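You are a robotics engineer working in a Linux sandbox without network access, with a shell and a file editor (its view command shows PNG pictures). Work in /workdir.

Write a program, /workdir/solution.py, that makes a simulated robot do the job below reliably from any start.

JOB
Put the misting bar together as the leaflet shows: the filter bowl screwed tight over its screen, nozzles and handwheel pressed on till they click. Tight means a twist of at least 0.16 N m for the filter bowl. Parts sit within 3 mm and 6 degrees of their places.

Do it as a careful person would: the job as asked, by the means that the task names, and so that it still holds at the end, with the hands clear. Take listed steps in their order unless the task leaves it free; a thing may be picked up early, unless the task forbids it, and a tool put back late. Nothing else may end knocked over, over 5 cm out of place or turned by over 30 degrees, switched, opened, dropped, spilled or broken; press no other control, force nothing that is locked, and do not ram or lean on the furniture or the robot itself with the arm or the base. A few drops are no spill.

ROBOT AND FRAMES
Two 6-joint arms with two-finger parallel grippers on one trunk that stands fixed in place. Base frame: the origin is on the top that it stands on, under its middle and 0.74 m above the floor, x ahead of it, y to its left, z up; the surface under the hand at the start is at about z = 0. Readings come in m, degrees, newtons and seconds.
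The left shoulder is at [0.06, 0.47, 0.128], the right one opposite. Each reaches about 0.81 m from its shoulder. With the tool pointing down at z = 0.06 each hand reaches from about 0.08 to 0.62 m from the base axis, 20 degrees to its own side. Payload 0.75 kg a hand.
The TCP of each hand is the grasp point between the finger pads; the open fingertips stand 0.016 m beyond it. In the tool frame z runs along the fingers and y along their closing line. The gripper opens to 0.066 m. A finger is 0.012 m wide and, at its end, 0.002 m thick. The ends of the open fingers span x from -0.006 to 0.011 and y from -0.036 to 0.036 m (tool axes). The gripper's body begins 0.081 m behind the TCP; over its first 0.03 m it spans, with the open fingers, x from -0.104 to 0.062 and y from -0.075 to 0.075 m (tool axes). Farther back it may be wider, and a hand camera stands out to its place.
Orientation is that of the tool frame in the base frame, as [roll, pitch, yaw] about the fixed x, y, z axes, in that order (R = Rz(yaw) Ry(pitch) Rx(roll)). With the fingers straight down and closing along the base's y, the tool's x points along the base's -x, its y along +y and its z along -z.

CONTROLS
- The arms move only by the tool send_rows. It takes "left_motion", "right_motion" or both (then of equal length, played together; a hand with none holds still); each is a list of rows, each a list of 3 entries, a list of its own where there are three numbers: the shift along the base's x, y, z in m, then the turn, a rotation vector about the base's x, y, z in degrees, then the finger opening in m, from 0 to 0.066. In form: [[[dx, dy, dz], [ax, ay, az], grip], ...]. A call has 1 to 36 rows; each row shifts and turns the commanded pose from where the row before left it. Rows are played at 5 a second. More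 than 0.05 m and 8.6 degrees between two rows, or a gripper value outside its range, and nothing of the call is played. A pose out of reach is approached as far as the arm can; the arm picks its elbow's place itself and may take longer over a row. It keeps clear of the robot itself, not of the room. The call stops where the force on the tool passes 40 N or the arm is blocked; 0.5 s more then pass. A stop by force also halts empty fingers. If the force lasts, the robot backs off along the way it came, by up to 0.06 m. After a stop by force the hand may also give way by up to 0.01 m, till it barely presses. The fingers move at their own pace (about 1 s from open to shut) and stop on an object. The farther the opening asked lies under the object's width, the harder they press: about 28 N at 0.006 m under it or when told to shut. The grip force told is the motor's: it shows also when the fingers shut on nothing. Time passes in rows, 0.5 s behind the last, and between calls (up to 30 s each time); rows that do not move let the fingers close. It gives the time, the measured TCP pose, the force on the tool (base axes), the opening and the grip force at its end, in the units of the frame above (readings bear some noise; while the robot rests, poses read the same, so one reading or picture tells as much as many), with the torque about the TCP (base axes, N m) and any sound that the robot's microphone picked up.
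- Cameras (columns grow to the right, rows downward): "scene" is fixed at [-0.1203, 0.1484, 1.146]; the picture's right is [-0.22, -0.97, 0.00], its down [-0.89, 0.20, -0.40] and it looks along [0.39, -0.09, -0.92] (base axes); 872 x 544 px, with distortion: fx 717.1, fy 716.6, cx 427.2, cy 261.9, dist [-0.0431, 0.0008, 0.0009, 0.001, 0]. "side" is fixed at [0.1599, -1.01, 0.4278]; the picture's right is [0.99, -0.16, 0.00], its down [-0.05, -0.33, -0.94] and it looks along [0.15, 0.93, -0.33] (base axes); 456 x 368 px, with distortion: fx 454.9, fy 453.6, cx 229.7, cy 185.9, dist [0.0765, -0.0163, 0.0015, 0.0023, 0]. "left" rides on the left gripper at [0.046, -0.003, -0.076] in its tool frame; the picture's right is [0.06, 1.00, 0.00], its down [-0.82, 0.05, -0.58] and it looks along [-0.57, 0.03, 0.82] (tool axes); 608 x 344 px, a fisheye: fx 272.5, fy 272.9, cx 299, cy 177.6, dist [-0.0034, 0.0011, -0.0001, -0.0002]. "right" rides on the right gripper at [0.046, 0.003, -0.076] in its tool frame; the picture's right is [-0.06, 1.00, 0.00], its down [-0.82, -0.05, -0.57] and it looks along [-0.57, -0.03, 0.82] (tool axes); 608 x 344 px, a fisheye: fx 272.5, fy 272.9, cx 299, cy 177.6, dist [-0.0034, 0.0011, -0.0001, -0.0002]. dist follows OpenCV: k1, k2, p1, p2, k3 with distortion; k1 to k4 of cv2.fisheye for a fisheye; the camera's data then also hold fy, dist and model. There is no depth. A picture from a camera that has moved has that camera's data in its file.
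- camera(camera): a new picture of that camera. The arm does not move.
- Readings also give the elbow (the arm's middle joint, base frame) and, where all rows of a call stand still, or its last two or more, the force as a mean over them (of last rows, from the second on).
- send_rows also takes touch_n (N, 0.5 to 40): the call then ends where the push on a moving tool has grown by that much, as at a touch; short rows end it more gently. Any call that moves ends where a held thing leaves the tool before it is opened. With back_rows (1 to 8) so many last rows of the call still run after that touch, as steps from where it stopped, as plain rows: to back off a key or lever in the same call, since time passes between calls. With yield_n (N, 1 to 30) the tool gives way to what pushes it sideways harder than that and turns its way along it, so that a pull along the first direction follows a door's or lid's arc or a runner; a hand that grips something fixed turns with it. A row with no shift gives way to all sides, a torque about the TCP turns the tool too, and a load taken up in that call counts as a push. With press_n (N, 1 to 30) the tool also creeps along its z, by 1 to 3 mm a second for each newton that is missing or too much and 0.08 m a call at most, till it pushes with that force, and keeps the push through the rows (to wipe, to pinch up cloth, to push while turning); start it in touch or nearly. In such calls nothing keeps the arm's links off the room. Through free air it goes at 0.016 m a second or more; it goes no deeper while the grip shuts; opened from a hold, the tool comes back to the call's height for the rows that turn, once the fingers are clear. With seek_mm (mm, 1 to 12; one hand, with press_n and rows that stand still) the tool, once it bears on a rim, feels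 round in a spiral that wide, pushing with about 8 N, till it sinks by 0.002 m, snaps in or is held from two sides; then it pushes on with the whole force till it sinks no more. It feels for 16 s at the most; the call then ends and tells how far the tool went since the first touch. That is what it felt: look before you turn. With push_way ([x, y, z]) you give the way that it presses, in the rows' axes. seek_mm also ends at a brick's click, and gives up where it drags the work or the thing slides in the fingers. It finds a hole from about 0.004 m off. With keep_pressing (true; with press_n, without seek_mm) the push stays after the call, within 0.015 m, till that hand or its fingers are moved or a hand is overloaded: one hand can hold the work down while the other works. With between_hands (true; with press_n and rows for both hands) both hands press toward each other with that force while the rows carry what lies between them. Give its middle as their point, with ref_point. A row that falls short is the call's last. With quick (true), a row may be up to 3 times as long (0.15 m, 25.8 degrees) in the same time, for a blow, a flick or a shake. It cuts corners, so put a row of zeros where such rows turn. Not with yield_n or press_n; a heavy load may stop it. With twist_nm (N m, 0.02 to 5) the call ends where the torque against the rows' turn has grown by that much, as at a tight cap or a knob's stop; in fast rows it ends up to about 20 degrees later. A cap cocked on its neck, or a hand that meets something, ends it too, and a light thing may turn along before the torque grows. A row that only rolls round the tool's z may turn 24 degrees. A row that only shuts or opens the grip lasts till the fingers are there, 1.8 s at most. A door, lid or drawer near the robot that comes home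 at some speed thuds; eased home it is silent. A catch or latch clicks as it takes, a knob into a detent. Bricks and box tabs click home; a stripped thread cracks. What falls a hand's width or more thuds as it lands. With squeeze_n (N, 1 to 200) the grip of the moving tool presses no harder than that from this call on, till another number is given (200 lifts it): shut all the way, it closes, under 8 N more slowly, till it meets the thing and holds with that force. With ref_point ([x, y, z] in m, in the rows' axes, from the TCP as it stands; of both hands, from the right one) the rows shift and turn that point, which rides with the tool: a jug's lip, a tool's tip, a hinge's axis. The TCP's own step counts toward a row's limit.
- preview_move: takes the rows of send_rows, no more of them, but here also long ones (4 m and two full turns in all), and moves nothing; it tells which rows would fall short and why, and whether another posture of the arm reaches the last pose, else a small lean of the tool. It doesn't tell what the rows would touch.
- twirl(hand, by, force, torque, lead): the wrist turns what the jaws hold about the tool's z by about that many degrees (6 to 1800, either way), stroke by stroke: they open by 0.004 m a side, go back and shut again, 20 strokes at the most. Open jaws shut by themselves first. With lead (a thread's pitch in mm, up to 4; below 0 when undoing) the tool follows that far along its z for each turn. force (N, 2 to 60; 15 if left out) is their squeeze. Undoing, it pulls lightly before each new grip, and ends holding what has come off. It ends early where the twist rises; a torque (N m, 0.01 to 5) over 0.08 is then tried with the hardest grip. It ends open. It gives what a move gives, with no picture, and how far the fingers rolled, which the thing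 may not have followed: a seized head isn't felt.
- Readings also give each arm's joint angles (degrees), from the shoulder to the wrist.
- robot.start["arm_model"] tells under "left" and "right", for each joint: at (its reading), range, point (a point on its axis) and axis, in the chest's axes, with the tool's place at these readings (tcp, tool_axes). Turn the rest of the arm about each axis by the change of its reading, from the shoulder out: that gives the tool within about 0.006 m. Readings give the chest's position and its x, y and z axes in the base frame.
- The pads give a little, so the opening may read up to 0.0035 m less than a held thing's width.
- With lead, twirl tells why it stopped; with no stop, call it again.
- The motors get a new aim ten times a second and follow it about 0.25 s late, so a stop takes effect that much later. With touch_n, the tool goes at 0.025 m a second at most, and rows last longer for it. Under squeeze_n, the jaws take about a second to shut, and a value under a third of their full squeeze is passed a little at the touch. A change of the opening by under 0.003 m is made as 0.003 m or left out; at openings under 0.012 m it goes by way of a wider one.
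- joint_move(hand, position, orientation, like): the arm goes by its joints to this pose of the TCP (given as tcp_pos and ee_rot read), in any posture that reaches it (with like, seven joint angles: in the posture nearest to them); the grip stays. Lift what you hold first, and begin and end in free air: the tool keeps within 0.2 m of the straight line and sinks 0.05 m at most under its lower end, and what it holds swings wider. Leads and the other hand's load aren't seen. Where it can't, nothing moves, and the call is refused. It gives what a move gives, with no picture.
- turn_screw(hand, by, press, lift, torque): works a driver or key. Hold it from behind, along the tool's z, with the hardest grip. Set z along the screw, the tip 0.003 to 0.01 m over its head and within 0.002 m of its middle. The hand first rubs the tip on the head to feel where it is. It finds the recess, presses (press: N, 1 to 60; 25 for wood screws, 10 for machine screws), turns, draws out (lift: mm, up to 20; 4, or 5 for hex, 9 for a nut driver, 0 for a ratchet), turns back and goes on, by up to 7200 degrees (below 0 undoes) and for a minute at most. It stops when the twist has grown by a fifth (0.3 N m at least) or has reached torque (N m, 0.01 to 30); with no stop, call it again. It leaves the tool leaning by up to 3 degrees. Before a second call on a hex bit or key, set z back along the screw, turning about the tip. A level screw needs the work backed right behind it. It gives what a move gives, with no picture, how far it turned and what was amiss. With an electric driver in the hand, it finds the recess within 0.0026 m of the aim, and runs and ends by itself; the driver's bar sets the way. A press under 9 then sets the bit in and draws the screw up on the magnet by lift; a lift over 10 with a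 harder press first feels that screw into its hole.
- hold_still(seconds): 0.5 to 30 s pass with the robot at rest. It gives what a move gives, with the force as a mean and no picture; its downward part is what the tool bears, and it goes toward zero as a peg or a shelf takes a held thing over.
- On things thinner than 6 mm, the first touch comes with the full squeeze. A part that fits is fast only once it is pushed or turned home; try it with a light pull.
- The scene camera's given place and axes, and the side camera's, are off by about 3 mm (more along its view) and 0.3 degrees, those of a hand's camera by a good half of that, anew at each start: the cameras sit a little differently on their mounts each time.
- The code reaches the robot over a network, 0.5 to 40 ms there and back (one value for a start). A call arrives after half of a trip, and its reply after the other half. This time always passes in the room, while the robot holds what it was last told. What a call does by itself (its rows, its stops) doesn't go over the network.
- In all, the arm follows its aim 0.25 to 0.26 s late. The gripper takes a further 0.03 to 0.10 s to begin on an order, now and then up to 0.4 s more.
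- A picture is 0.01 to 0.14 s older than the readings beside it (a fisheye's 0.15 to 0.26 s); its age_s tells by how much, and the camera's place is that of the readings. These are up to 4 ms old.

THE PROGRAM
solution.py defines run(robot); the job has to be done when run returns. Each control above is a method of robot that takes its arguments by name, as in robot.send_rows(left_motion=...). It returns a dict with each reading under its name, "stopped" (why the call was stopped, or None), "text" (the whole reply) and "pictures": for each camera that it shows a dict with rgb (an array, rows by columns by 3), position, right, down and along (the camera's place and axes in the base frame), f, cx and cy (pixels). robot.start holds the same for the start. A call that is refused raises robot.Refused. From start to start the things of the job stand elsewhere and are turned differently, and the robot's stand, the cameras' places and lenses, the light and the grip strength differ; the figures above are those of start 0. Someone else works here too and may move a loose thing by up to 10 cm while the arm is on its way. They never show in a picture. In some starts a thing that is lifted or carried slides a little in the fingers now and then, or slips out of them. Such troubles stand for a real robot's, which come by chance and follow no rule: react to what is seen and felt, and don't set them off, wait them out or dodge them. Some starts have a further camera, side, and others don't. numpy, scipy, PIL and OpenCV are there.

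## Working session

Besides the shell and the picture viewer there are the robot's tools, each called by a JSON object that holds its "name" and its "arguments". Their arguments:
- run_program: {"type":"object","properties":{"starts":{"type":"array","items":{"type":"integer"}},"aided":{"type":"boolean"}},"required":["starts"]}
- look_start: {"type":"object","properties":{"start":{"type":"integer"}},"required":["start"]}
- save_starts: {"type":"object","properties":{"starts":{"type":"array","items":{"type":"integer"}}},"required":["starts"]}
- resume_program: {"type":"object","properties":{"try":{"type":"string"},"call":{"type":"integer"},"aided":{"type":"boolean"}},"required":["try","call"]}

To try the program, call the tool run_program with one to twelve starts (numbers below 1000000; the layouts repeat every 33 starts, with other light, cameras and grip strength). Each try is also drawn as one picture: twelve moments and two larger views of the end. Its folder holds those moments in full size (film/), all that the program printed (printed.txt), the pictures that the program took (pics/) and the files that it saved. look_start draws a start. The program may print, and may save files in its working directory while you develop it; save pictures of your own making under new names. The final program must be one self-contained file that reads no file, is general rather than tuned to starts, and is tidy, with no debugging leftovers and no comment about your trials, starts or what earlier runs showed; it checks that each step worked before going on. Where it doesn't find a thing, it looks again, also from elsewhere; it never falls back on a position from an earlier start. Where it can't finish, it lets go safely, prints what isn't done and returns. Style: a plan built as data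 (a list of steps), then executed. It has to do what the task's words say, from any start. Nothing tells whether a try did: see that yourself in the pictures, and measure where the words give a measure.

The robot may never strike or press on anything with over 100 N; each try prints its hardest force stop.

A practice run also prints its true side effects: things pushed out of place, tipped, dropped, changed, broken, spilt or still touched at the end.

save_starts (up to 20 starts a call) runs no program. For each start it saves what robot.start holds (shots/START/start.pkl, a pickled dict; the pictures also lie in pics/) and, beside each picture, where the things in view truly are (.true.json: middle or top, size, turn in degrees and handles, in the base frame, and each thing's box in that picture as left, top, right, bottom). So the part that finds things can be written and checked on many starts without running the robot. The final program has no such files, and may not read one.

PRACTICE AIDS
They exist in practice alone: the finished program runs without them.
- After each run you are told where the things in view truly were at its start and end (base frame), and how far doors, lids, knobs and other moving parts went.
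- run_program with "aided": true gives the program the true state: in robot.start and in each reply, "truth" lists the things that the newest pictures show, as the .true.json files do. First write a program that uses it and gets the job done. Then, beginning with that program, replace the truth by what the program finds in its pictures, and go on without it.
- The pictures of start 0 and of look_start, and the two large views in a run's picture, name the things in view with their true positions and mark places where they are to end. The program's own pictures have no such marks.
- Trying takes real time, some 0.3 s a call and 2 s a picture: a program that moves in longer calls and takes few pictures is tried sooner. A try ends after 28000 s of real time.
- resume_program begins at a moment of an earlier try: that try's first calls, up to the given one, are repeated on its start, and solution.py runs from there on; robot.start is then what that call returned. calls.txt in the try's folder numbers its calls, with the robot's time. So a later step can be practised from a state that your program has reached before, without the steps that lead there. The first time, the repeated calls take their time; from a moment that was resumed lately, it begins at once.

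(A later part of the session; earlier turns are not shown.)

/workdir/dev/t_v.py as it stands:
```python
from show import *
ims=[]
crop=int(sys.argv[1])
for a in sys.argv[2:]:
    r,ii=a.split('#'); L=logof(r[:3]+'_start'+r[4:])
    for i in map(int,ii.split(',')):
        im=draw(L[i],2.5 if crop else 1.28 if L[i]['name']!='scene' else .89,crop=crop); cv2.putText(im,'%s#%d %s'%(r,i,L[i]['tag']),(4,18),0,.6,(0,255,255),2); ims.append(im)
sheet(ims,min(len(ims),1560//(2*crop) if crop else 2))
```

```bash
cd /workdir/dev && cut -c1-190 ../runs/027_start0/out.txt | grep right | head -60; cut -c1-190 ../runs/027_start0/out.txt | grep left | head -20
```

```text
   2 right 0 -35 0 0.02 row 15 the arm would meet the robot's 0.008 [  0.  -1. 145.   0.  71.   0.] stand [-2, 35, 101] wrist [154, 92, 193]
   2 right 0 -35 0 0.08 row 13 the arm would meet the robot's 0.003 [  0.  -9. 138.   0.  86.   0.] stand [53, 45, 112] wrist [200, 120, 200]
   2 right 0 -35 90 0.02 row 11 the arm would meet the robot's 0.003 [  0.   3. 139.   0.  72.  90.] stand [13, 48, 116] wrist [171, 116, 200]
   2 right 0 -35 90 0.08 row 12 the arm would meet the robot's 0.01 [  0.  -6. 135.   0.  86.  90.] stand [60, 47, 115] wrist [200, 132, 200]
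   2 right 0 -35 170 0.02 row 15 the arm would meet the robot's 0.01 [  0.  -0. 144.   0.  71. 170.] stand [2, 10, 105] wrist [155, 94, 195]
   2 right 0 -35 170 0.08 row 14 the arm would meet the robot's 0.008 [  0. -10. 139.   0.  86. 170.] stand [50, 43, 111] wrist [200, 118, 200]
   2 right 0 0 0 0.02 row 21 the arm would meet the robot's 0.006 [  0. -28. 159.   0.  48.   0.] stand [22, 0, 74] wrist [150, 33, 142]
   2 right 0 0 0 0.08 row 23 the arm would meet the robot's 0.007 [  0. -42. 154.   0.  68.   0.] stand [50, -12, 97] wrist [200, 72, 176]
   2 right 0 0 90 0.02 row 17 the arm would meet the robot's 0.008 [  0. -19. 154.   0.  46.  90.] stand [35, 22, 98] wrist [158, 57, 166]
   2 right 0 0 90 0.08 row 19 the arm would meet the robot's 0.006 [  0. -33. 149.   0.  64.  90.] stand [55, 10, 113] wrist [200, 86, 192]
   2 right 0 0 170 0.02 row 19 the arm would meet the robot's 0.008 [  0. -23. 156.   0.  47. 170.] stand [39, -33, 55] wrist [154, 47, 154]
   2 right 0 0 170 0.08 row 23 the arm would meet the robot's 0.008 [  0. -41. 153.   0.  68. 170.] stand [51, -6, 85] wrist [200, 72, 176]
   2 right 0 30 0 0.02 row 20 the arm would meet the robot's 0.005 [  0. -29. 168.   0.  12.   0.] stand [39, -9, 99] wrist [121, -9, 100]
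   2 right 0 30 0 0.08 row 28 the arm would meet the robot's 0.005 [  0. -68. 166.   0.  52.   0.] stand [60, -33, 57] wrist [179, 33, 123]
   2 right 0 30 90 0.02 row 18 the arm would meet the robot's 0.009 [  0. -24. 164.   0.   9.  90.] stand [43, 7, 102] wrist [122, 7, 113]
   2 right 0 30 90 0.08 row 23 the arm would meet the robot's 0.005 [  0. -52. 163.   0.  39.  90.] stand [69, -10, 78] wrist [179, 34, 136]
   2 right 0 30 170 0.02 row 12 the arm would meet the robot's 0.004 [  0. -14. 156.   0.   7. 170.] stand [33, 33, 101] wrist [132, 41, 147]
   2 right 0 30 170 0.08 row 21 the arm would meet the robot's 0.009 [  0. -45. 160.   0.  34. 170.] stand [83, -33, 55] wrist [179, 39, 145]
   2 right 40 -35 0 0.02 row 15 the arm would meet the robot's 0.008 [ 40.  -1. 145.  -0.  71.  -0.] stand [-2, 35, 68] wrist [154, 92, 169]
   2 right 40 -35 0 0.08 row 14 the arm would meet the robot's 0.01 [ 40.  -9. 139.   0.  86.   0.] stand [53, 44, 78] wrist [200, 120, 200]
   2 right 40 -35 90 0.02 row 10 the arm would meet the robot's 0.004 [ 40.   5. 137.  -0.  73.  90.] stand [21, 57, 96] wrist [177, 124, 196]
   2 right 40 -35 90 0.08 row 15 the arm would meet the robot's 0.003 [ 40. -12. 141.  -0.  86.  90.] stand [42, 16, 59] wrist [200, 108, 196]
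   2 right 40 -35 170 0.02 row 15 the arm would meet the robot's 0.007 [ 40.  -1. 145.   0.  71. 170.] stand [-1, 7, 69] wrist [153, 91, 169]
   2 right 40 -35 170 0.08 row 14 the arm would meet the robot's 0.006 [ 40. -10. 139.  -0.  86. 170.] stand [49, 42, 76] wrist [200, 117, 200]
   2 right 40 0 0 0.02 row 22 the arm would meet the robot's 0.011 [ 40. -28. 160.   0.  49.  -0.] stand [20, -3, 53] wrist [150, 31, 122]
   2 right 40 0 0 0.08 row 23 the arm would meet the robot's 0.006 [ 40. -42. 154.   0.  68.   0.] stand [49, -13, 71] wrist [200, 71, 166]
   2 right 40 0 90 0.02 row 16 the arm would meet the robot's 0.005 [ 40. -18. 153.   0.  46.  90.] stand [40, 27, 76] wrist [160, 61, 148]
   2 right 40 0 90 0.08 row 18 the arm would meet the robot's 0.004 [ 40. -32. 149.   0.  63.  90.] stand [58, 15, 89] wrist [200, 89, 183]
   2 right 40 0 170 0.02 row 19 the arm would meet the robot's 0.007 [ 40. -23. 156.   0.  47. 170.] stand [38, -34, 49] wrist [154, 47, 134]
   2 right 40 0 170 0.08 row 23 the arm would meet the robot's 0.004 [ 40. -43. 154.   0.  69. 170.] stand [49, -6, 64] wrist [200, 71, 166]
   2 right 40 30 0 0.02 row 19 the arm would meet the robot's 0.005 [ 40. -27. 166.  -0.  11.   0.] stand [41, -3, 81] wrist [121, -3, 89]
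   2 right 40 30 0 0.08 row 29 the arm would meet the robot's 0.011 [ 40. -69. 166.   0.  53.  -0.] stand [59, -35, 48] wrist [179, 33, 121]
   2 right 40 30 90 0.02 row 17 the arm would meet the robot's 0.007 [ 40. -22. 163.  -0.   9.  90.] stand [45, 12, 78] wrist [123, 12, 99]
   2 right 40 30 90 0.08 row 23 the arm would meet the robot's 0.008 [ 40. -51. 162.  -0.  38.  90.] stand [70, -7, 61] wrist [179, 34, 129]
   2 right 40 30 170 0.02 row 12 the arm would meet the robot's 0.011 [ 40. -12. 155.  -0.   7. 170.] stand [37, 40, 86] wrist [134, 47, 129]
   2 right 40 30 170 0.08 row 21 the arm would meet the robot's 0.008 [ 40. -45. 161.  -0.  35. 170.] stand [83, -34, 49] wrist [179, 38, 134]
   2 right 75 -35 0 0.02 row 15 the arm would meet the robot's 0.004 [ 75.  -1. 145.   0.  71.   0.] stand [-2, 31, 44] wrist [152, 88, 148]
   2 right 75 -35 0 0.08 row 14 the arm would meet the robot's 0.006 [ 75. -10. 139.   0.  86.   0.] stand [52, 40, 54] wrist [200, 117, 189]
   2 right 75 -35 90 0.02 row 12 the arm would meet the robot's 0.006 [ 75.   3. 140.   0.  72.  90.] stand [9, 43, 58] wrist [168, 112, 168]
   2 right 75 -35 90 0.08 row 12 the arm would meet the robot's 0.008 [ 75.  -7. 136.   0.  86.  90.] stand [59, 45, 60] wrist [200, 131, 200]
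   2 right 75 -35 170 0.02 row 15 the arm would meet the robot's 0.006 [ 75.  -1. 145.   0.  71. 170.] stand [-2, 6, 48] wrist [153, 90, 150]
   2 right 75 -35 170 0.08 row 14 the arm would meet the robot's 0.004 [ 75. -10. 140.   0.  86. 170.] stand [48, 40, 54] wrist [200, 115, 187]
   2 right 75 0 0 0.02 row 22 the arm would meet the robot's 0.01 [ 75. -29. 160.   0.  49.  -0.] stand [19, -4, 27] wrist [150, 30, 108]
   2 right 75 0 0 0.08 row 23 the arm would meet the robot's 0.003 [ 75. -43. 154.   0.  69.   0.] stand [49, -14, 52] wrist [200, 70, 156]
   2 right 75 0 90 0.02 row 18 the arm would meet the robot's 0.01 [ 75. -21. 155.   0.  46.  90.] stand [30, 16, 47] wrist [157, 53, 126]
   2 right 75 0 90 0.08 row 20 the arm would meet the robot's 0.009 [ 75. -35. 150.   0.  65.  90.] stand [53, 5, 60] wrist [200, 85, 167]
   2 right 75 0 170 0.02 row 19 the arm would meet the robot's 0.008 [ 75. -23. 156.   0.  47. 170.] stand [39, -33, 30] wrist [154, 47, 120]
   2 right 75 0 170 0.08 row 23 the arm would meet the robot's 0.006 [ 75. -42. 154.   0.  68. 170.] stand [50, -6, 53] wrist [200, 71, 157]
   2 right 75 30 0 0.02 row 21 the arm would meet the robot's 0.007 [ 75. -31. 168.  -0.  13.   0.] stand [38, -13, 41] wrist [121, -13, 69]
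   2 right 75 30 0 0.08 row 28 the arm would meet the robot's 0.004 [ 75. -68. 166.  -0.  52.   0.] stand [59, -34, 36] wrist [179, 33, 118]
   2 right 75 30 90 0.02 row 18 the arm would meet the robot's 0.003 [ 75. -25. 165.  -0.  10.  90.] stand [41, 2, 43] wrist [122, 2, 78]
   2 right 75 30 90 0.08 row 24 the arm would meet the robot's 0.009 [ 75. -53. 163.  -0.  40.  90.] stand [66, -14, 42] wrist [179, 34, 120]
   2 right 75 30 170 0.02 row 13 the arm would meet the robot's 0.006 [ 75. -15. 158.  -0.   7. 170.] stand [31, 27, 47] wrist [130, 37, 103]
   2 right 75 30 170 0.08 row 21 the arm would meet the robot's 0.009 [ 75. -45. 160.  -0.  34. 170.] stand [83, -33, 31] wrist [179, 39, 125]
   0 left 0 -35 0 0.02 row 15 the arm would meet the robot's 0.008 [ -0.  -1. 145.  -0.  71.  -0.] stand [-2, 35, 101] wrist [154, 92, 193]
   0 left 0 -35 0 0.08 row 13 the arm would meet the robot's 0.003 [ -0.  -9. 138.  -0.  86.  -0.] stand [53, 45, 112] wrist [200, 120, 200]
   0 left 0 -35 90 0.02 row 11 the arm would meet the robot's 0.005 [ -0.   4. 139.  -0.  73. -90.] stand [15, 50, 118] wrist [172, 118, 200]
   0 left 0 -35 90 0.08 row 11 the arm would meet the robot's 0.004 [ -0.  -6. 135.  -0.  86. -90.] stand [62, 49, 117] wrist [200, 134, 200]
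   0 left 0 -35 170 0.02 row 15 the arm would meet the robot's 0.011 [  -0.   -0.  144.   -0.   71. -170.] stand [3, 11, 106] wrist [156, 95, 196]
   0 left 0 -35 170 0.08 row 14 the arm would meet the robot's 0.01 [  -0.   -9.  139.   -0.   86. -170.] stand [51, 44, 113] wrist [200, 120, 200]
   0 left 0 0 0 0.02 row 21 the arm would meet the robot's 0.006 [ -0. -27. 159.  -0.  48.  -0.] stand [22, 0, 74] wrist [150, 33, 141]
   0 left 0 0 0 0.08 row 23 the arm would meet the robot's 0.007 [ -0. -42. 154.  -0.  68.  -0.] stand [50, -12, 97] wrist [200, 72, 176]
   0 left 0 0 90 0.02 row 17 the arm would meet the robot's 0.008 [ -0. -19. 154.  -0.  46. -90.] stand [35, 22, 98] wrist [158, 57, 166]
   0 left 0 0 90 0.08 row 19 the arm would meet the robot's 0.007 [ -0. -33. 149.  -0.  64. -90.] stand [56, 10, 113] wrist [200, 87, 192]
   0 left 0 0 170 0.02 row 19 the arm would meet the robot's 0.009 [  -0.  -23.  156.   -0.   47. -170.] stand [40, -32, 55] wrist [154, 48, 155]
   0 left 0 0 170 0.08 row 23 the arm would meet the robot's 0.011 [  -0.  -41.  153.   -0.   68. -170.] stand [51, -6, 86] wrist [200, 73, 178]
   0 left 0 30 0 0.02 row 20 the arm would meet the robot's 0.005 [ -0. -29. 167.  -0.  12.  -0.] stand [39, -9, 99] wrist [121, -9, 100]
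   0 left 0 30 0 0.08 row 28 the arm would meet the robot's 0.005 [ -0. -68. 166.  -0.  52.  -0.] stand [60, -33, 57] wrist [179, 33, 123]
   0 left 0 30 90 0.02 row 18 the arm would meet the robot's 0.008 [ -0. -24. 164.  -0.   9. -90.] stand [43, 6, 101] wrist [122, 6, 113]
   0 left 0 30 90 0.08 row 23 the arm would meet the robot's 0.005 [ -0. -52. 163.  -0.  39. -90.] stand [69, -10, 78] wrist [179, 34, 136]
   0 left 0 30 170 0.02 row 13 the arm would meet the robot's 0.009 [  -0.  -14.  157.   -0.    7. -170.] stand [32, 30, 98] wrist [131, 39, 144]
   0 left 0 30 170 0.08 row 21 the arm would meet the robot's 0.01 [  -0.  -45.  160.   -0.   34. -170.] stand [83, -32, 56] wrist [179, 39, 145]
   0 left 40 -35 0 0.02 row 15 the arm would meet the robot's 0.008 [ 40.  -1. 145.  -0.  71.  -0.] stand [-2, 35, 68] wrist [154, 92, 169]
   0 left 40 -35 0 0.08 row 14 the arm would meet the robot's 0.011 [ 40.  -9. 138.   0.  86.   0.] stand [53, 45, 79] wrist [200, 120, 200]
```

```bash
cd /workdir/dev; f(){ awk -v a=$2 -v b=$3 '$1>=a && $1<=b' ../runs/026_start$1/out.txt | grep -v "pipe " | cut -c1-200; echo ------; }; f 67 235 285; f 74 185 235; f 94 615 650; f 68 680 800; grep -n "stop" ../runs/026_start74/out.txt | cut -c1-200
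```

```text
 235     seat the filter screen 0.75 [ 0.51 -0.63  0.   -0.1  -0.01  3.8 ] #32
 239     seat the filter screen 0.82 [-0.11  0.06 -0.   -0.27  0.12 -0.15] #34
 239 STEP put the bowl over the screen 0 (real 293 s)
 245     standing 0.6 1.0
 245   stock left #35
 245       r bowl [344.1 359.3  39.2] tilt 1 head -167 sc 0.75
 245   grasp r bowl [344.1 359.3  39.2] tilt 1 head -167 sc 0.75 left 0.39 slant 0 59.0
 250     pre r bowl [343.2 360.4  39.1] tilt 1 head -171 sc 0.75 0.0 [-0.93  1.09 -0.05] #36
 250 TROUBLE the filter bowl is not where it was
 250 STEP put the bowl over the screen 1 (real 302 s)
 253   stock scene #38
 253       riser [ 383.8 -393.5   53. ] tilt 0 head 1 sc 0.91
 253       riser [ 383.2 -341.2   53.1] tilt 0 head 41 sc 0.88
 253       riser [ 382.9 -289.1   53. ] tilt 0 head 43 sc 0.86
 253       nozzle [ 211.4 -418.8    9.9] tilt 90 head -64 sc 0.86
 253       nozzle [ 450.6 -249.6   17.2] tilt 129 head -27 sc 0.86
 253       riser [ 382.3 -236.9   53. ] tilt 0 head -131 sc 0.86
 253       r bowl [265.9 352.3  39.3] tilt 0 head -154 sc 0.83
 253       nozzle [ 439.6 -243.8   28.7] tilt 61 head 143 sc 0.81
 253       nozzle [ 401.4 -145.8    9.9] tilt 90 head 113 sc 0.79
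 266     standing 0.59 1.0
 266   stock left #39
 266       r bowl [266.5 352.6  39. ] tilt 0 head 161 sc 0.75
 266   grasp r bowl [266.5 352.6  39. ] tilt 0 head 161 sc 0.75 left 0.4 slant 0 59.0
 277     pre r bowl [265.2 353.2  40.3] tilt 1 head 155 sc 0.75 0.59 [-1.22  0.59  1.3 ] #40
 281     at grasp miss [-0.6   0.37 -0.33] F [ 0.42 -0.08  0.85] open 59.7 0.0
 283     shut miss [-1.22  0.52 -0.65] F [-0.4   0.46  3.14] open 41.0 18.4
 283     ref True 0.61 [-0.21  0.08 -0.   -0.18 -0.    0.95] #41
 285   seating left 0.37
------
 189     seat the filter screen 0.78 [ 0.52 -0.56  0.   -0.06 -0.14  3.46] #27
 194     seat the filter screen 0.8 [-0.02  0.26  0.   -0.14  0.04 -0.24] #29
 194 STEP put the bowl over the screen 0 (real 244 s)
 198     standing 0.02 0.35
 198   stock left #30
 198 TROUBLE the filter bowl is not where it was
 198 STEP put the bowl over the screen 1 (real 251 s)
 204   stock scene #32
 204       riser [ 431.4 -394.    53. ] tilt 0 head -44 sc 0.89
 204       riser [ 431.5 -342.    53.1] tilt 0 head 3 sc 0.88
 204       nozzle [ 580.8 -278.6    9.9] tilt 87 head -117 sc 0.87
 204       riser [ 431.8 -290.    53.1] tilt 0 head -23 sc 0.87
 204       riser [ 432.1 -238.2   53. ] tilt 0 head -28 sc 0.83
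 204       r bowl [429.3 359.3  39.3] tilt 0 head 172 sc 0.78
 204       nozzle [ 528.9 -259.1    9.9] tilt 90 head -170 sc 0.71
 204       nozzle [ 290.7 -280.2   20.5] tilt 92 head 94 sc 0.53
 204       nozzle [ 329.5 -212.1   21.3] tilt 78 head 125 sc 0.53
 216     standing 0.66 1.0
 216   stock left #33
 216       r bowl [429.6 358.6  39.3] tilt 1 head 160 sc 0.75
 216   grasp r bowl [429.6 358.6  39.3] tilt 1 head 160 sc 0.75 left 0.39 slant 0 59.0
 223     pre r bowl [429.1 358.4  40.1] tilt 1 head 156 sc 0.75 0.57 [-0.47 -0.17  0.79] #34
 228     at grasp miss [-0.5   0.47 -1.89] F [-0.62  0.4   0.5 ] open 58.8 0.1
 230     shut miss [-0.95  0.54 -2.82] F [-0.32  0.5   0.99] open 41.1 17.7
 230     ref True 0.66 [-0.05  0.03 -0.01  0.13  0.04 -0.66] #35
 232   seating left 0.38
------
 615     standing 0.72 -0.02
 615   stock right #71
 615       nozzle [ 462.4 -293.     9.9] tilt 91 head -42 sc 0.83
 615   grasp nozzle [ 462.4 -293.     9.9] tilt 91 head -42 sc 0.83 right 1.39 slant -45 38.0
 627     pre nozzle [ 462.5 -293.1    9.8] tilt 91 head -42 sc 0.83 0.0 [ 0.13 -0.17 -0.05] #72
 627 TROUBLE the nozzle is not where it was
 627 STEP press nozzle 1 on 1 (real 777 s)
 636   stock scene #74
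 636       nozzle [ 509.3 -380.5    9.9] tilt 90 head -46 sc 0.80
 636       nozzle [353.2  63.6   9.9] tilt 91 head 87 sc 0.75
 636       nozzle [334.7 -42.7   9.9] tilt 90 head -164 sc 0.62
 636       nozzle [ 472.3 -449.7    9.9] tilt 90 head -156 sc 0.58
 643     standing 0.65 0.0
 643   stock right #75
 643       nozzle [ 509.2 -381.3    9.3] tilt 91 head -45 sc 0.78
 643   grasp nozzle [ 509.2 -381.3    9.3] tilt 91 head -45 sc 0.78 right 1.57 slant -45 38.0
------
 684     pre nozzle [ 448.1 -343.1   15.1] tilt 74 head -77 sc 0.87 0.65 [ 0.19 -1.71 -3.15] #80
 689     at grasp miss [ 0.55 -1.81  1.23] F [-0.02 -1.82  4.98] open 38.2 1.2
 691     shut miss [-1.04 -0.05  1.5 ] F [-1.03 -1.59  6.53] open 18.8 33.1
 691     ref True 0.49 [-0.07  1.66 -0.28  0.15 -0.01  0.6 ] #81
 693   seating right 0.99
 704     held 209 0.54 0.71 [-2.38 -1.13  1.67] SLID #82
 706     lined up miss [-0.07  0.21 -1.16] F [-0.08  0.53  0.65] open 18.8 33.1
 708       push 0 h 12.64 side [0.06 0.57] [1.3 0.  7.1] open 18.8
 709       push 7.0 h 12.62 side [0.09 0.69] [ 1.2  0.4 11.5] open 18.8
 712     held 209 0.66 0.65 [-8.25 -1.86 -1.71]  #84
 720     lined up miss [ 0.17 -0.48  1.63] F [0.6  0.08 0.53] open 18.8 33.1
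 721       push 0 h 12.45 side [ 0.01 -0.07] [-0.7 -1.1  3.7] open 18.8
 722       push 0 h 12.45 side [0.   0.01] [ 1.1 -1.4  3.1] open 18.8
 723       push 7.0 h 12.38 side [-0.25  1.62] [ 0.2  0.6 10.6] open 18.8
 726     held 209 0.72 0.7 [-8.54 -1.92 -1.87]  #86
 728     lined up miss [-0.37  0.3   1.02] F [0.   0.27 0.81] open 18.8 33.0
 729       push 0 h 12.44 side [-0.55  0.53] [1.6 0.6 5.7] open 18.8
 730       push 0 h 12.35 side [-0.55  0.53] [1.7 0.2 5.9] open 18.8
 732       push 7.0 h 12.23 side [-0.77  1.05] [ 0.5 -0.4 10.3] open 18.8
 735   set down nozzle [ 540.  -400.     9.9] tilt 90 head -140 sc 1.00
 747     held 209 0.63 0.82 [-0.83 -1.28  2.07] SLID #88
 758 TROUBLE nozzle 1 does not go onto its seat
 758 STEP press nozzle 1 on 1 (real 928 s)
 765   stock scene #90
 765       nozzle [ 542.9 -394.     9.9] tilt 91 head -139 sc 0.83
 765       nozzle [ 192.5 -253.9    9.9] tilt 89 head 56 sc 0.82
 765       nozzle [352.  -77.4   9.9] tilt 89 head 144 sc 0.80
 765       nozzle [ 304.7 -412.9   17.9] tilt 90 head -70 sc 0.73
 773     seat nozzle 1 0.05 [ 0.18 -0.38 -0.   -0.23 -0.02 -4.88] #92
 773     seat nozzle 1 0.03 [ 0.1  -0.17 -0.   -0.09 -0.07  3.98] #93
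 777     seat nozzle 1 0.01 [-0.08  0.09  0.    0.05  0.04  2.68] #95
 777     seat nozzle 1 0.01 [-0.15  0.04 -0.    0.03  0.06  9.64] #96
 784     seat nozzle 1 0.11 [ 0.57  0.17  0.   -0.24 -1.42  7.86] #98
 784     seat nozzle 1 0.11 [ 0.44 -0.16  0.   -0.39 -1.36  8.32] #99
 784     seat riser 1 0.68 [ 0.87 -0.28 -0.    0.17  0.56  0.71] #101
 794     standing 0.79 -0.04
 794   stock right #102
 794       nozzle [ 543.2 -395.4    9.9] tilt 92 head -139 sc 0.86
 794   grasp nozzle [ 543.2 -395.4    9.9] tilt 92 head -139 sc 0.86 right 1.46 slant -60 38.0
------
139: 369      stop stopped in row 34 (left hand): the torque grew by the amount asked; the commanded pose is now the measured one -0.31 -122.46
```

```bash
cd /workdir/dev && python3 t_v.py 0 026_74#30,33 026_68#81,82 && grep -n "push" ../runs/026_start74/out.txt | awk '{print}' | cut -c1-140 | head -60; grep -n "stock scene" -A12 ../runs/026_start74/out.txt | head -30 | cut -c1-100
```

```text
56: 121       push 0 h 9.57 side [-0.68  0.4 ] [-0.1  0.6  1.5] open 38.5
57: 122       push 0 h 6.25 side [-0.53  0.31] [0.2 0.3 0.9] open 38.5
58: 123       push 0 h 2.94 side [-0.44  0.31] [-0.5 -0.7  0.8] open 38.5
59: 124       push 0 h 2.53 side [-0.45  0.41] [-0.2  1.5  5.4] open 38.5
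60: 126       push 7.0 h 2.42 side [-0.36  0.4 ] [-0.9  2.5 11.7] open 38.5
61: 127       push 14.0 h 2.35 side [-0.41  0.46] [-0.8  1.5 16.2] open 38.5
62: 128       push 19.0 h 2.23 side [-0.38  0.43] [-0.2  1.2 19.1] open 38.5
64: 130       push 24.0 h 1.42 side [-0.49  0.72] [-1.3  3.8 24.3] open 38.5
81: 178       push 0 h 8.52 side [-0.46  0.76] [0.3 0.7 1.9] open 24.8
82: 179       push 0 h 6.15 side [-0.58  0.8 ] [-0.7  1.3  3.2] open 24.8
83: 180       push 0 h 4.64 side [-0.42  0.88] [-1.1  1.3  2.5] open 24.8
84: 181       push 0 h 3.0 side [-0.61  0.88] [-0.4  0.9  2.7] open 24.8
85: 183       push 0 h 0.95 side [-0.62  0.67] [-1.2  1.   2.5] open 24.8
86: 184       push 0 h 0.83 side [-0.33  0.13] [ 0.5  1.1 10.6] open 24.8
119: 248       push 0 h 7.36 side [-0.09  0.26] [-0.2 -0.1  1.1] open 41.1
120: 249       push 0 h 4.57 side [0.3  0.05] [ 0.2 -0.2 -0.1] open 41.1
121: 251       push 0 h 2.27 side [0.12 0.22] [-0.4 -0.5  0.6] open 41.1
122: 252       push 0 h -0.32 side [0.11 0.54] [ 1.  -0.7  0.5] open 41.1
123: 253       push 0 h -2.16 side [-0.57  0.54] [-1.   1.3  2.5] open 41.1
124: 254       push 0 h -2.16 side [-0.57  0.54] [-1.6  2.3  5.8] open 41.1
147: 398 STEP push riser 1 into its socket 0 (real 493 s)
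163: 443       push 0 h 20.6 side [ 0.71 -0.63] [2.1 5.  0.9] open 10.4
164: 444       push 0 h 19.21 side [0.4  0.26] [2.3 4.5 1.7] open 10.4
165: 446       push 0 h 19.21 side [0.45 0.25] [2.4 3.5 2.3] open 10.4
166: 447       push 7.0 h 19.19 side [0.57 0.31] [-0.3 -0.8  7.2] open 10.4
167: 448       push 14.0 h 18.05 side [0.59 0.  ] [-0.1  2.   7.5] open 10.4
168: 450       push 21.0 h 10.87 side [-0.1  -0.67] [ 0.5  0.9 11.6] open 10.4
169: 451       push 21.0 h 4.2 side [-0.1  -0.38] [ 1.  4. 13.] open 10.4
170: 452       push 21.0 h -1.04 side [-0.03 -0.61] [-0.4  3.5 15.9] open 10.4
171: 454       push 21.0 h -1.09 side [ 0.17 -0.27] [-1.5  0.3 21.6] open 10.4
172: 455       push 26.0 h -2.51 side [0.33 0.22] [-0.2  1.5 25.1] open 10.4
173: 456       push 29.9 h -4.48 side [ 0.63 -0.05] [-0.9  0.3 28. ] open 10.7
174: 457       push 30.9 h -4.51 side [0.72 0.13] [-0.4  0.3 35.9] open 10.4
177: 466 STEP push riser 2 into its socket 0 (real 579 s)
193: 507       push 0 h 21.25 side [0.24 0.65] [1.  0.3 1.4] open 10.4
194: 508       push 0 h 19.36 side [0.46 0.83] [0.  0.2 1.1] open 10.4
195: 509       push 0 h 18.85 side [0.07 0.41] [-0.5 -0.6  2.4] open 10.4
196: 511       push 7.0 h 18.25 side [0.07 0.32] [-0.3 -0.8  5.3] open 10.4
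197: 512       push 14.0 h 16.54 side [0.11 0.29] [0.6 0.1 8.8] open 10.4
198: 513       push 21.0 h 7.16 side [-0.18 -0.43] [ 1.7  2.4 11.1] open 10.4
199: 515       push 21.0 h -1.23 side [ 0.15 -0.4 ] [ 2.   2.1 12.5] open 10.4
200: 516       push 21.0 h -1.4 side [ 0.27 -0.03] [-0.6 -0.6 22.8] open 10.4
201: 518       push 26.0 h -2.22 side [ 0.18 -0.02] [ 0.3 -1.  23.9] open 10.4
202: 519       push 31.0 h -4.38 side [ 0.17 -0.4 ] [-0.8 -1.2 28.7] open 10.4
203: 520       push 31.3 h -4.38 side [ 0.23 -0.44] [-1.3 -1.1 29.6] open 10.4
206: 528 STEP push riser 3 into its socket 0 (real 656 s)
220: 566       push 0 h 20.82 side [-0.34 -0.06] [-0.3  0.3  1.5] open 10.4
221: 567       push 0 h 18.93 side [-0.22 -0.24] [0.4 0.3 4.3] open 10.4
222: 568       push 0 h 18.83 side [-0.09 -0.04] [-0.7 -0.5  8.4] open 10.4
223: 570       push 7.0 h 18.83 side [-0.09 -0.04] [-0.3 -0.7  7.6] open 10.4
224: 571       push 14.0 h 14.85 side [-0.45 -0.18] [0.3 1.4 9.1] open 10.4
225: 572       push 14.0 h 12.53 side [-0.11 -0.26] [0.  1.1 9.1] open 10.4
226: 574       push 21.0 h 3.92 side [-0.27 -0.36] [ 2.   3.9 11.7] open 10.4
227: 575       push 21.0 h -1.16 side [-0.14 -0.21] [ 0.7  1.6 17.3] open 10.4
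228: 577       push 21.0 h -1.38 side [0.13 0.4 ] [-1.2 -0.9 22.5] open 10.4
229: 578       push 26.0 h -2.72 side [-0.21  0.66] [-0.6 -0.3 22.9] open 10.4
230: 579       push 31.0 h -5.1 side [-0.01  0.34] [-1.  -0.1 27.6] open 10.4
235: 593 STEP push riser 4 into its socket 0 (real 736 s)
249: 622       push 0 h 20.93 side [0.15 0.02] [1.1 0.3 0.6] open 10.4
250: 623       push 0 h 19.03 side [0.05 0.08] [-0.5 -1.2  4.6] open 10.4
3:  11   stock scene #1
4-  11       dwheel [423.7  43.3  13.5] tilt 0 head -99 sc 0.90
5-  11       riser [ 442.1 -394.2   53. ] tilt 0 head -58 sc 0.90
6-  11       riser [ 441.9 -342.1   53.1] tilt 0 head -4 sc 0.88
7-  11       nozzle [ 591.3 -277.9    9.9] tilt 87 head -117 sc 0.87
8-  11       riser [ 441.8 -290.    53.1] tilt 0 head -27 sc 0.87
9-  11       riser [ 441.7 -238.    53.1] tilt 0 head -44 sc 0.83
10-  11       screen [435.5 264.2  37. ] tilt 0 head 54 sc 0.81
11-  11       r bowl [434.9 359.9  39.3] tilt 0 head 169 sc 0.77
12-  11       nozzle [ 539.2 -258.7    9.9] tilt 90 head -169 sc 0.72
13-  11       nozzle [ 338.6 -212.5   21.8] tilt 77 head 127 sc 0.53
14-  11       nozzle [ 300.7 -277.8   18.4] tilt 89 head 84 sc 0.50
15-  11 STEP learn the left arm's errors 0 (real 42 s)
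--
31:  78   stock scene #13
32-  78       dwheel [416.   43.3  13.5] tilt 0 head -94 sc 0.90
33-  78       riser [ 431.5 -393.7   53. ] tilt 0 head -44 sc 0.89
34-  78       riser [ 431.6 -341.7   53.1] tilt 0 head 0 sc 0.88
35-  78       nozzle [ 580.9 -278.3    9.9] tilt 87 head -118 sc 0.87
36-  78       riser [ 431.8 -289.7   53.1] tilt 0 head -26 sc 0.87
37-  78       riser [ 432.1 -237.9   53. ] tilt 0 head -37 sc 0.83
38-  78       screen [429.4 263.8  37. ] tilt 0 head 21 sc 0.81
39-  78       r bowl [429.3 359.4  39.3] tilt 0 head 173 sc 0.76
40-  78       nozzle [ 528.9 -258.7    9.9] tilt 90 head -170 sc 0.71
41-  78       nozzle [ 329.5 -212.    21.3] tilt 78 head 126 sc 0.55
42-  78       nozzle [ 290.8 -279.7   20.4] tilt 90 head 95 sc 0.53
43-  78 STEP press the handwheel on 0 (real 118 s)
--
97: 204   stock scene #32
98- 204       riser [ 431.4 -394.    53. ] tilt 0 head -44 sc 0.89
```

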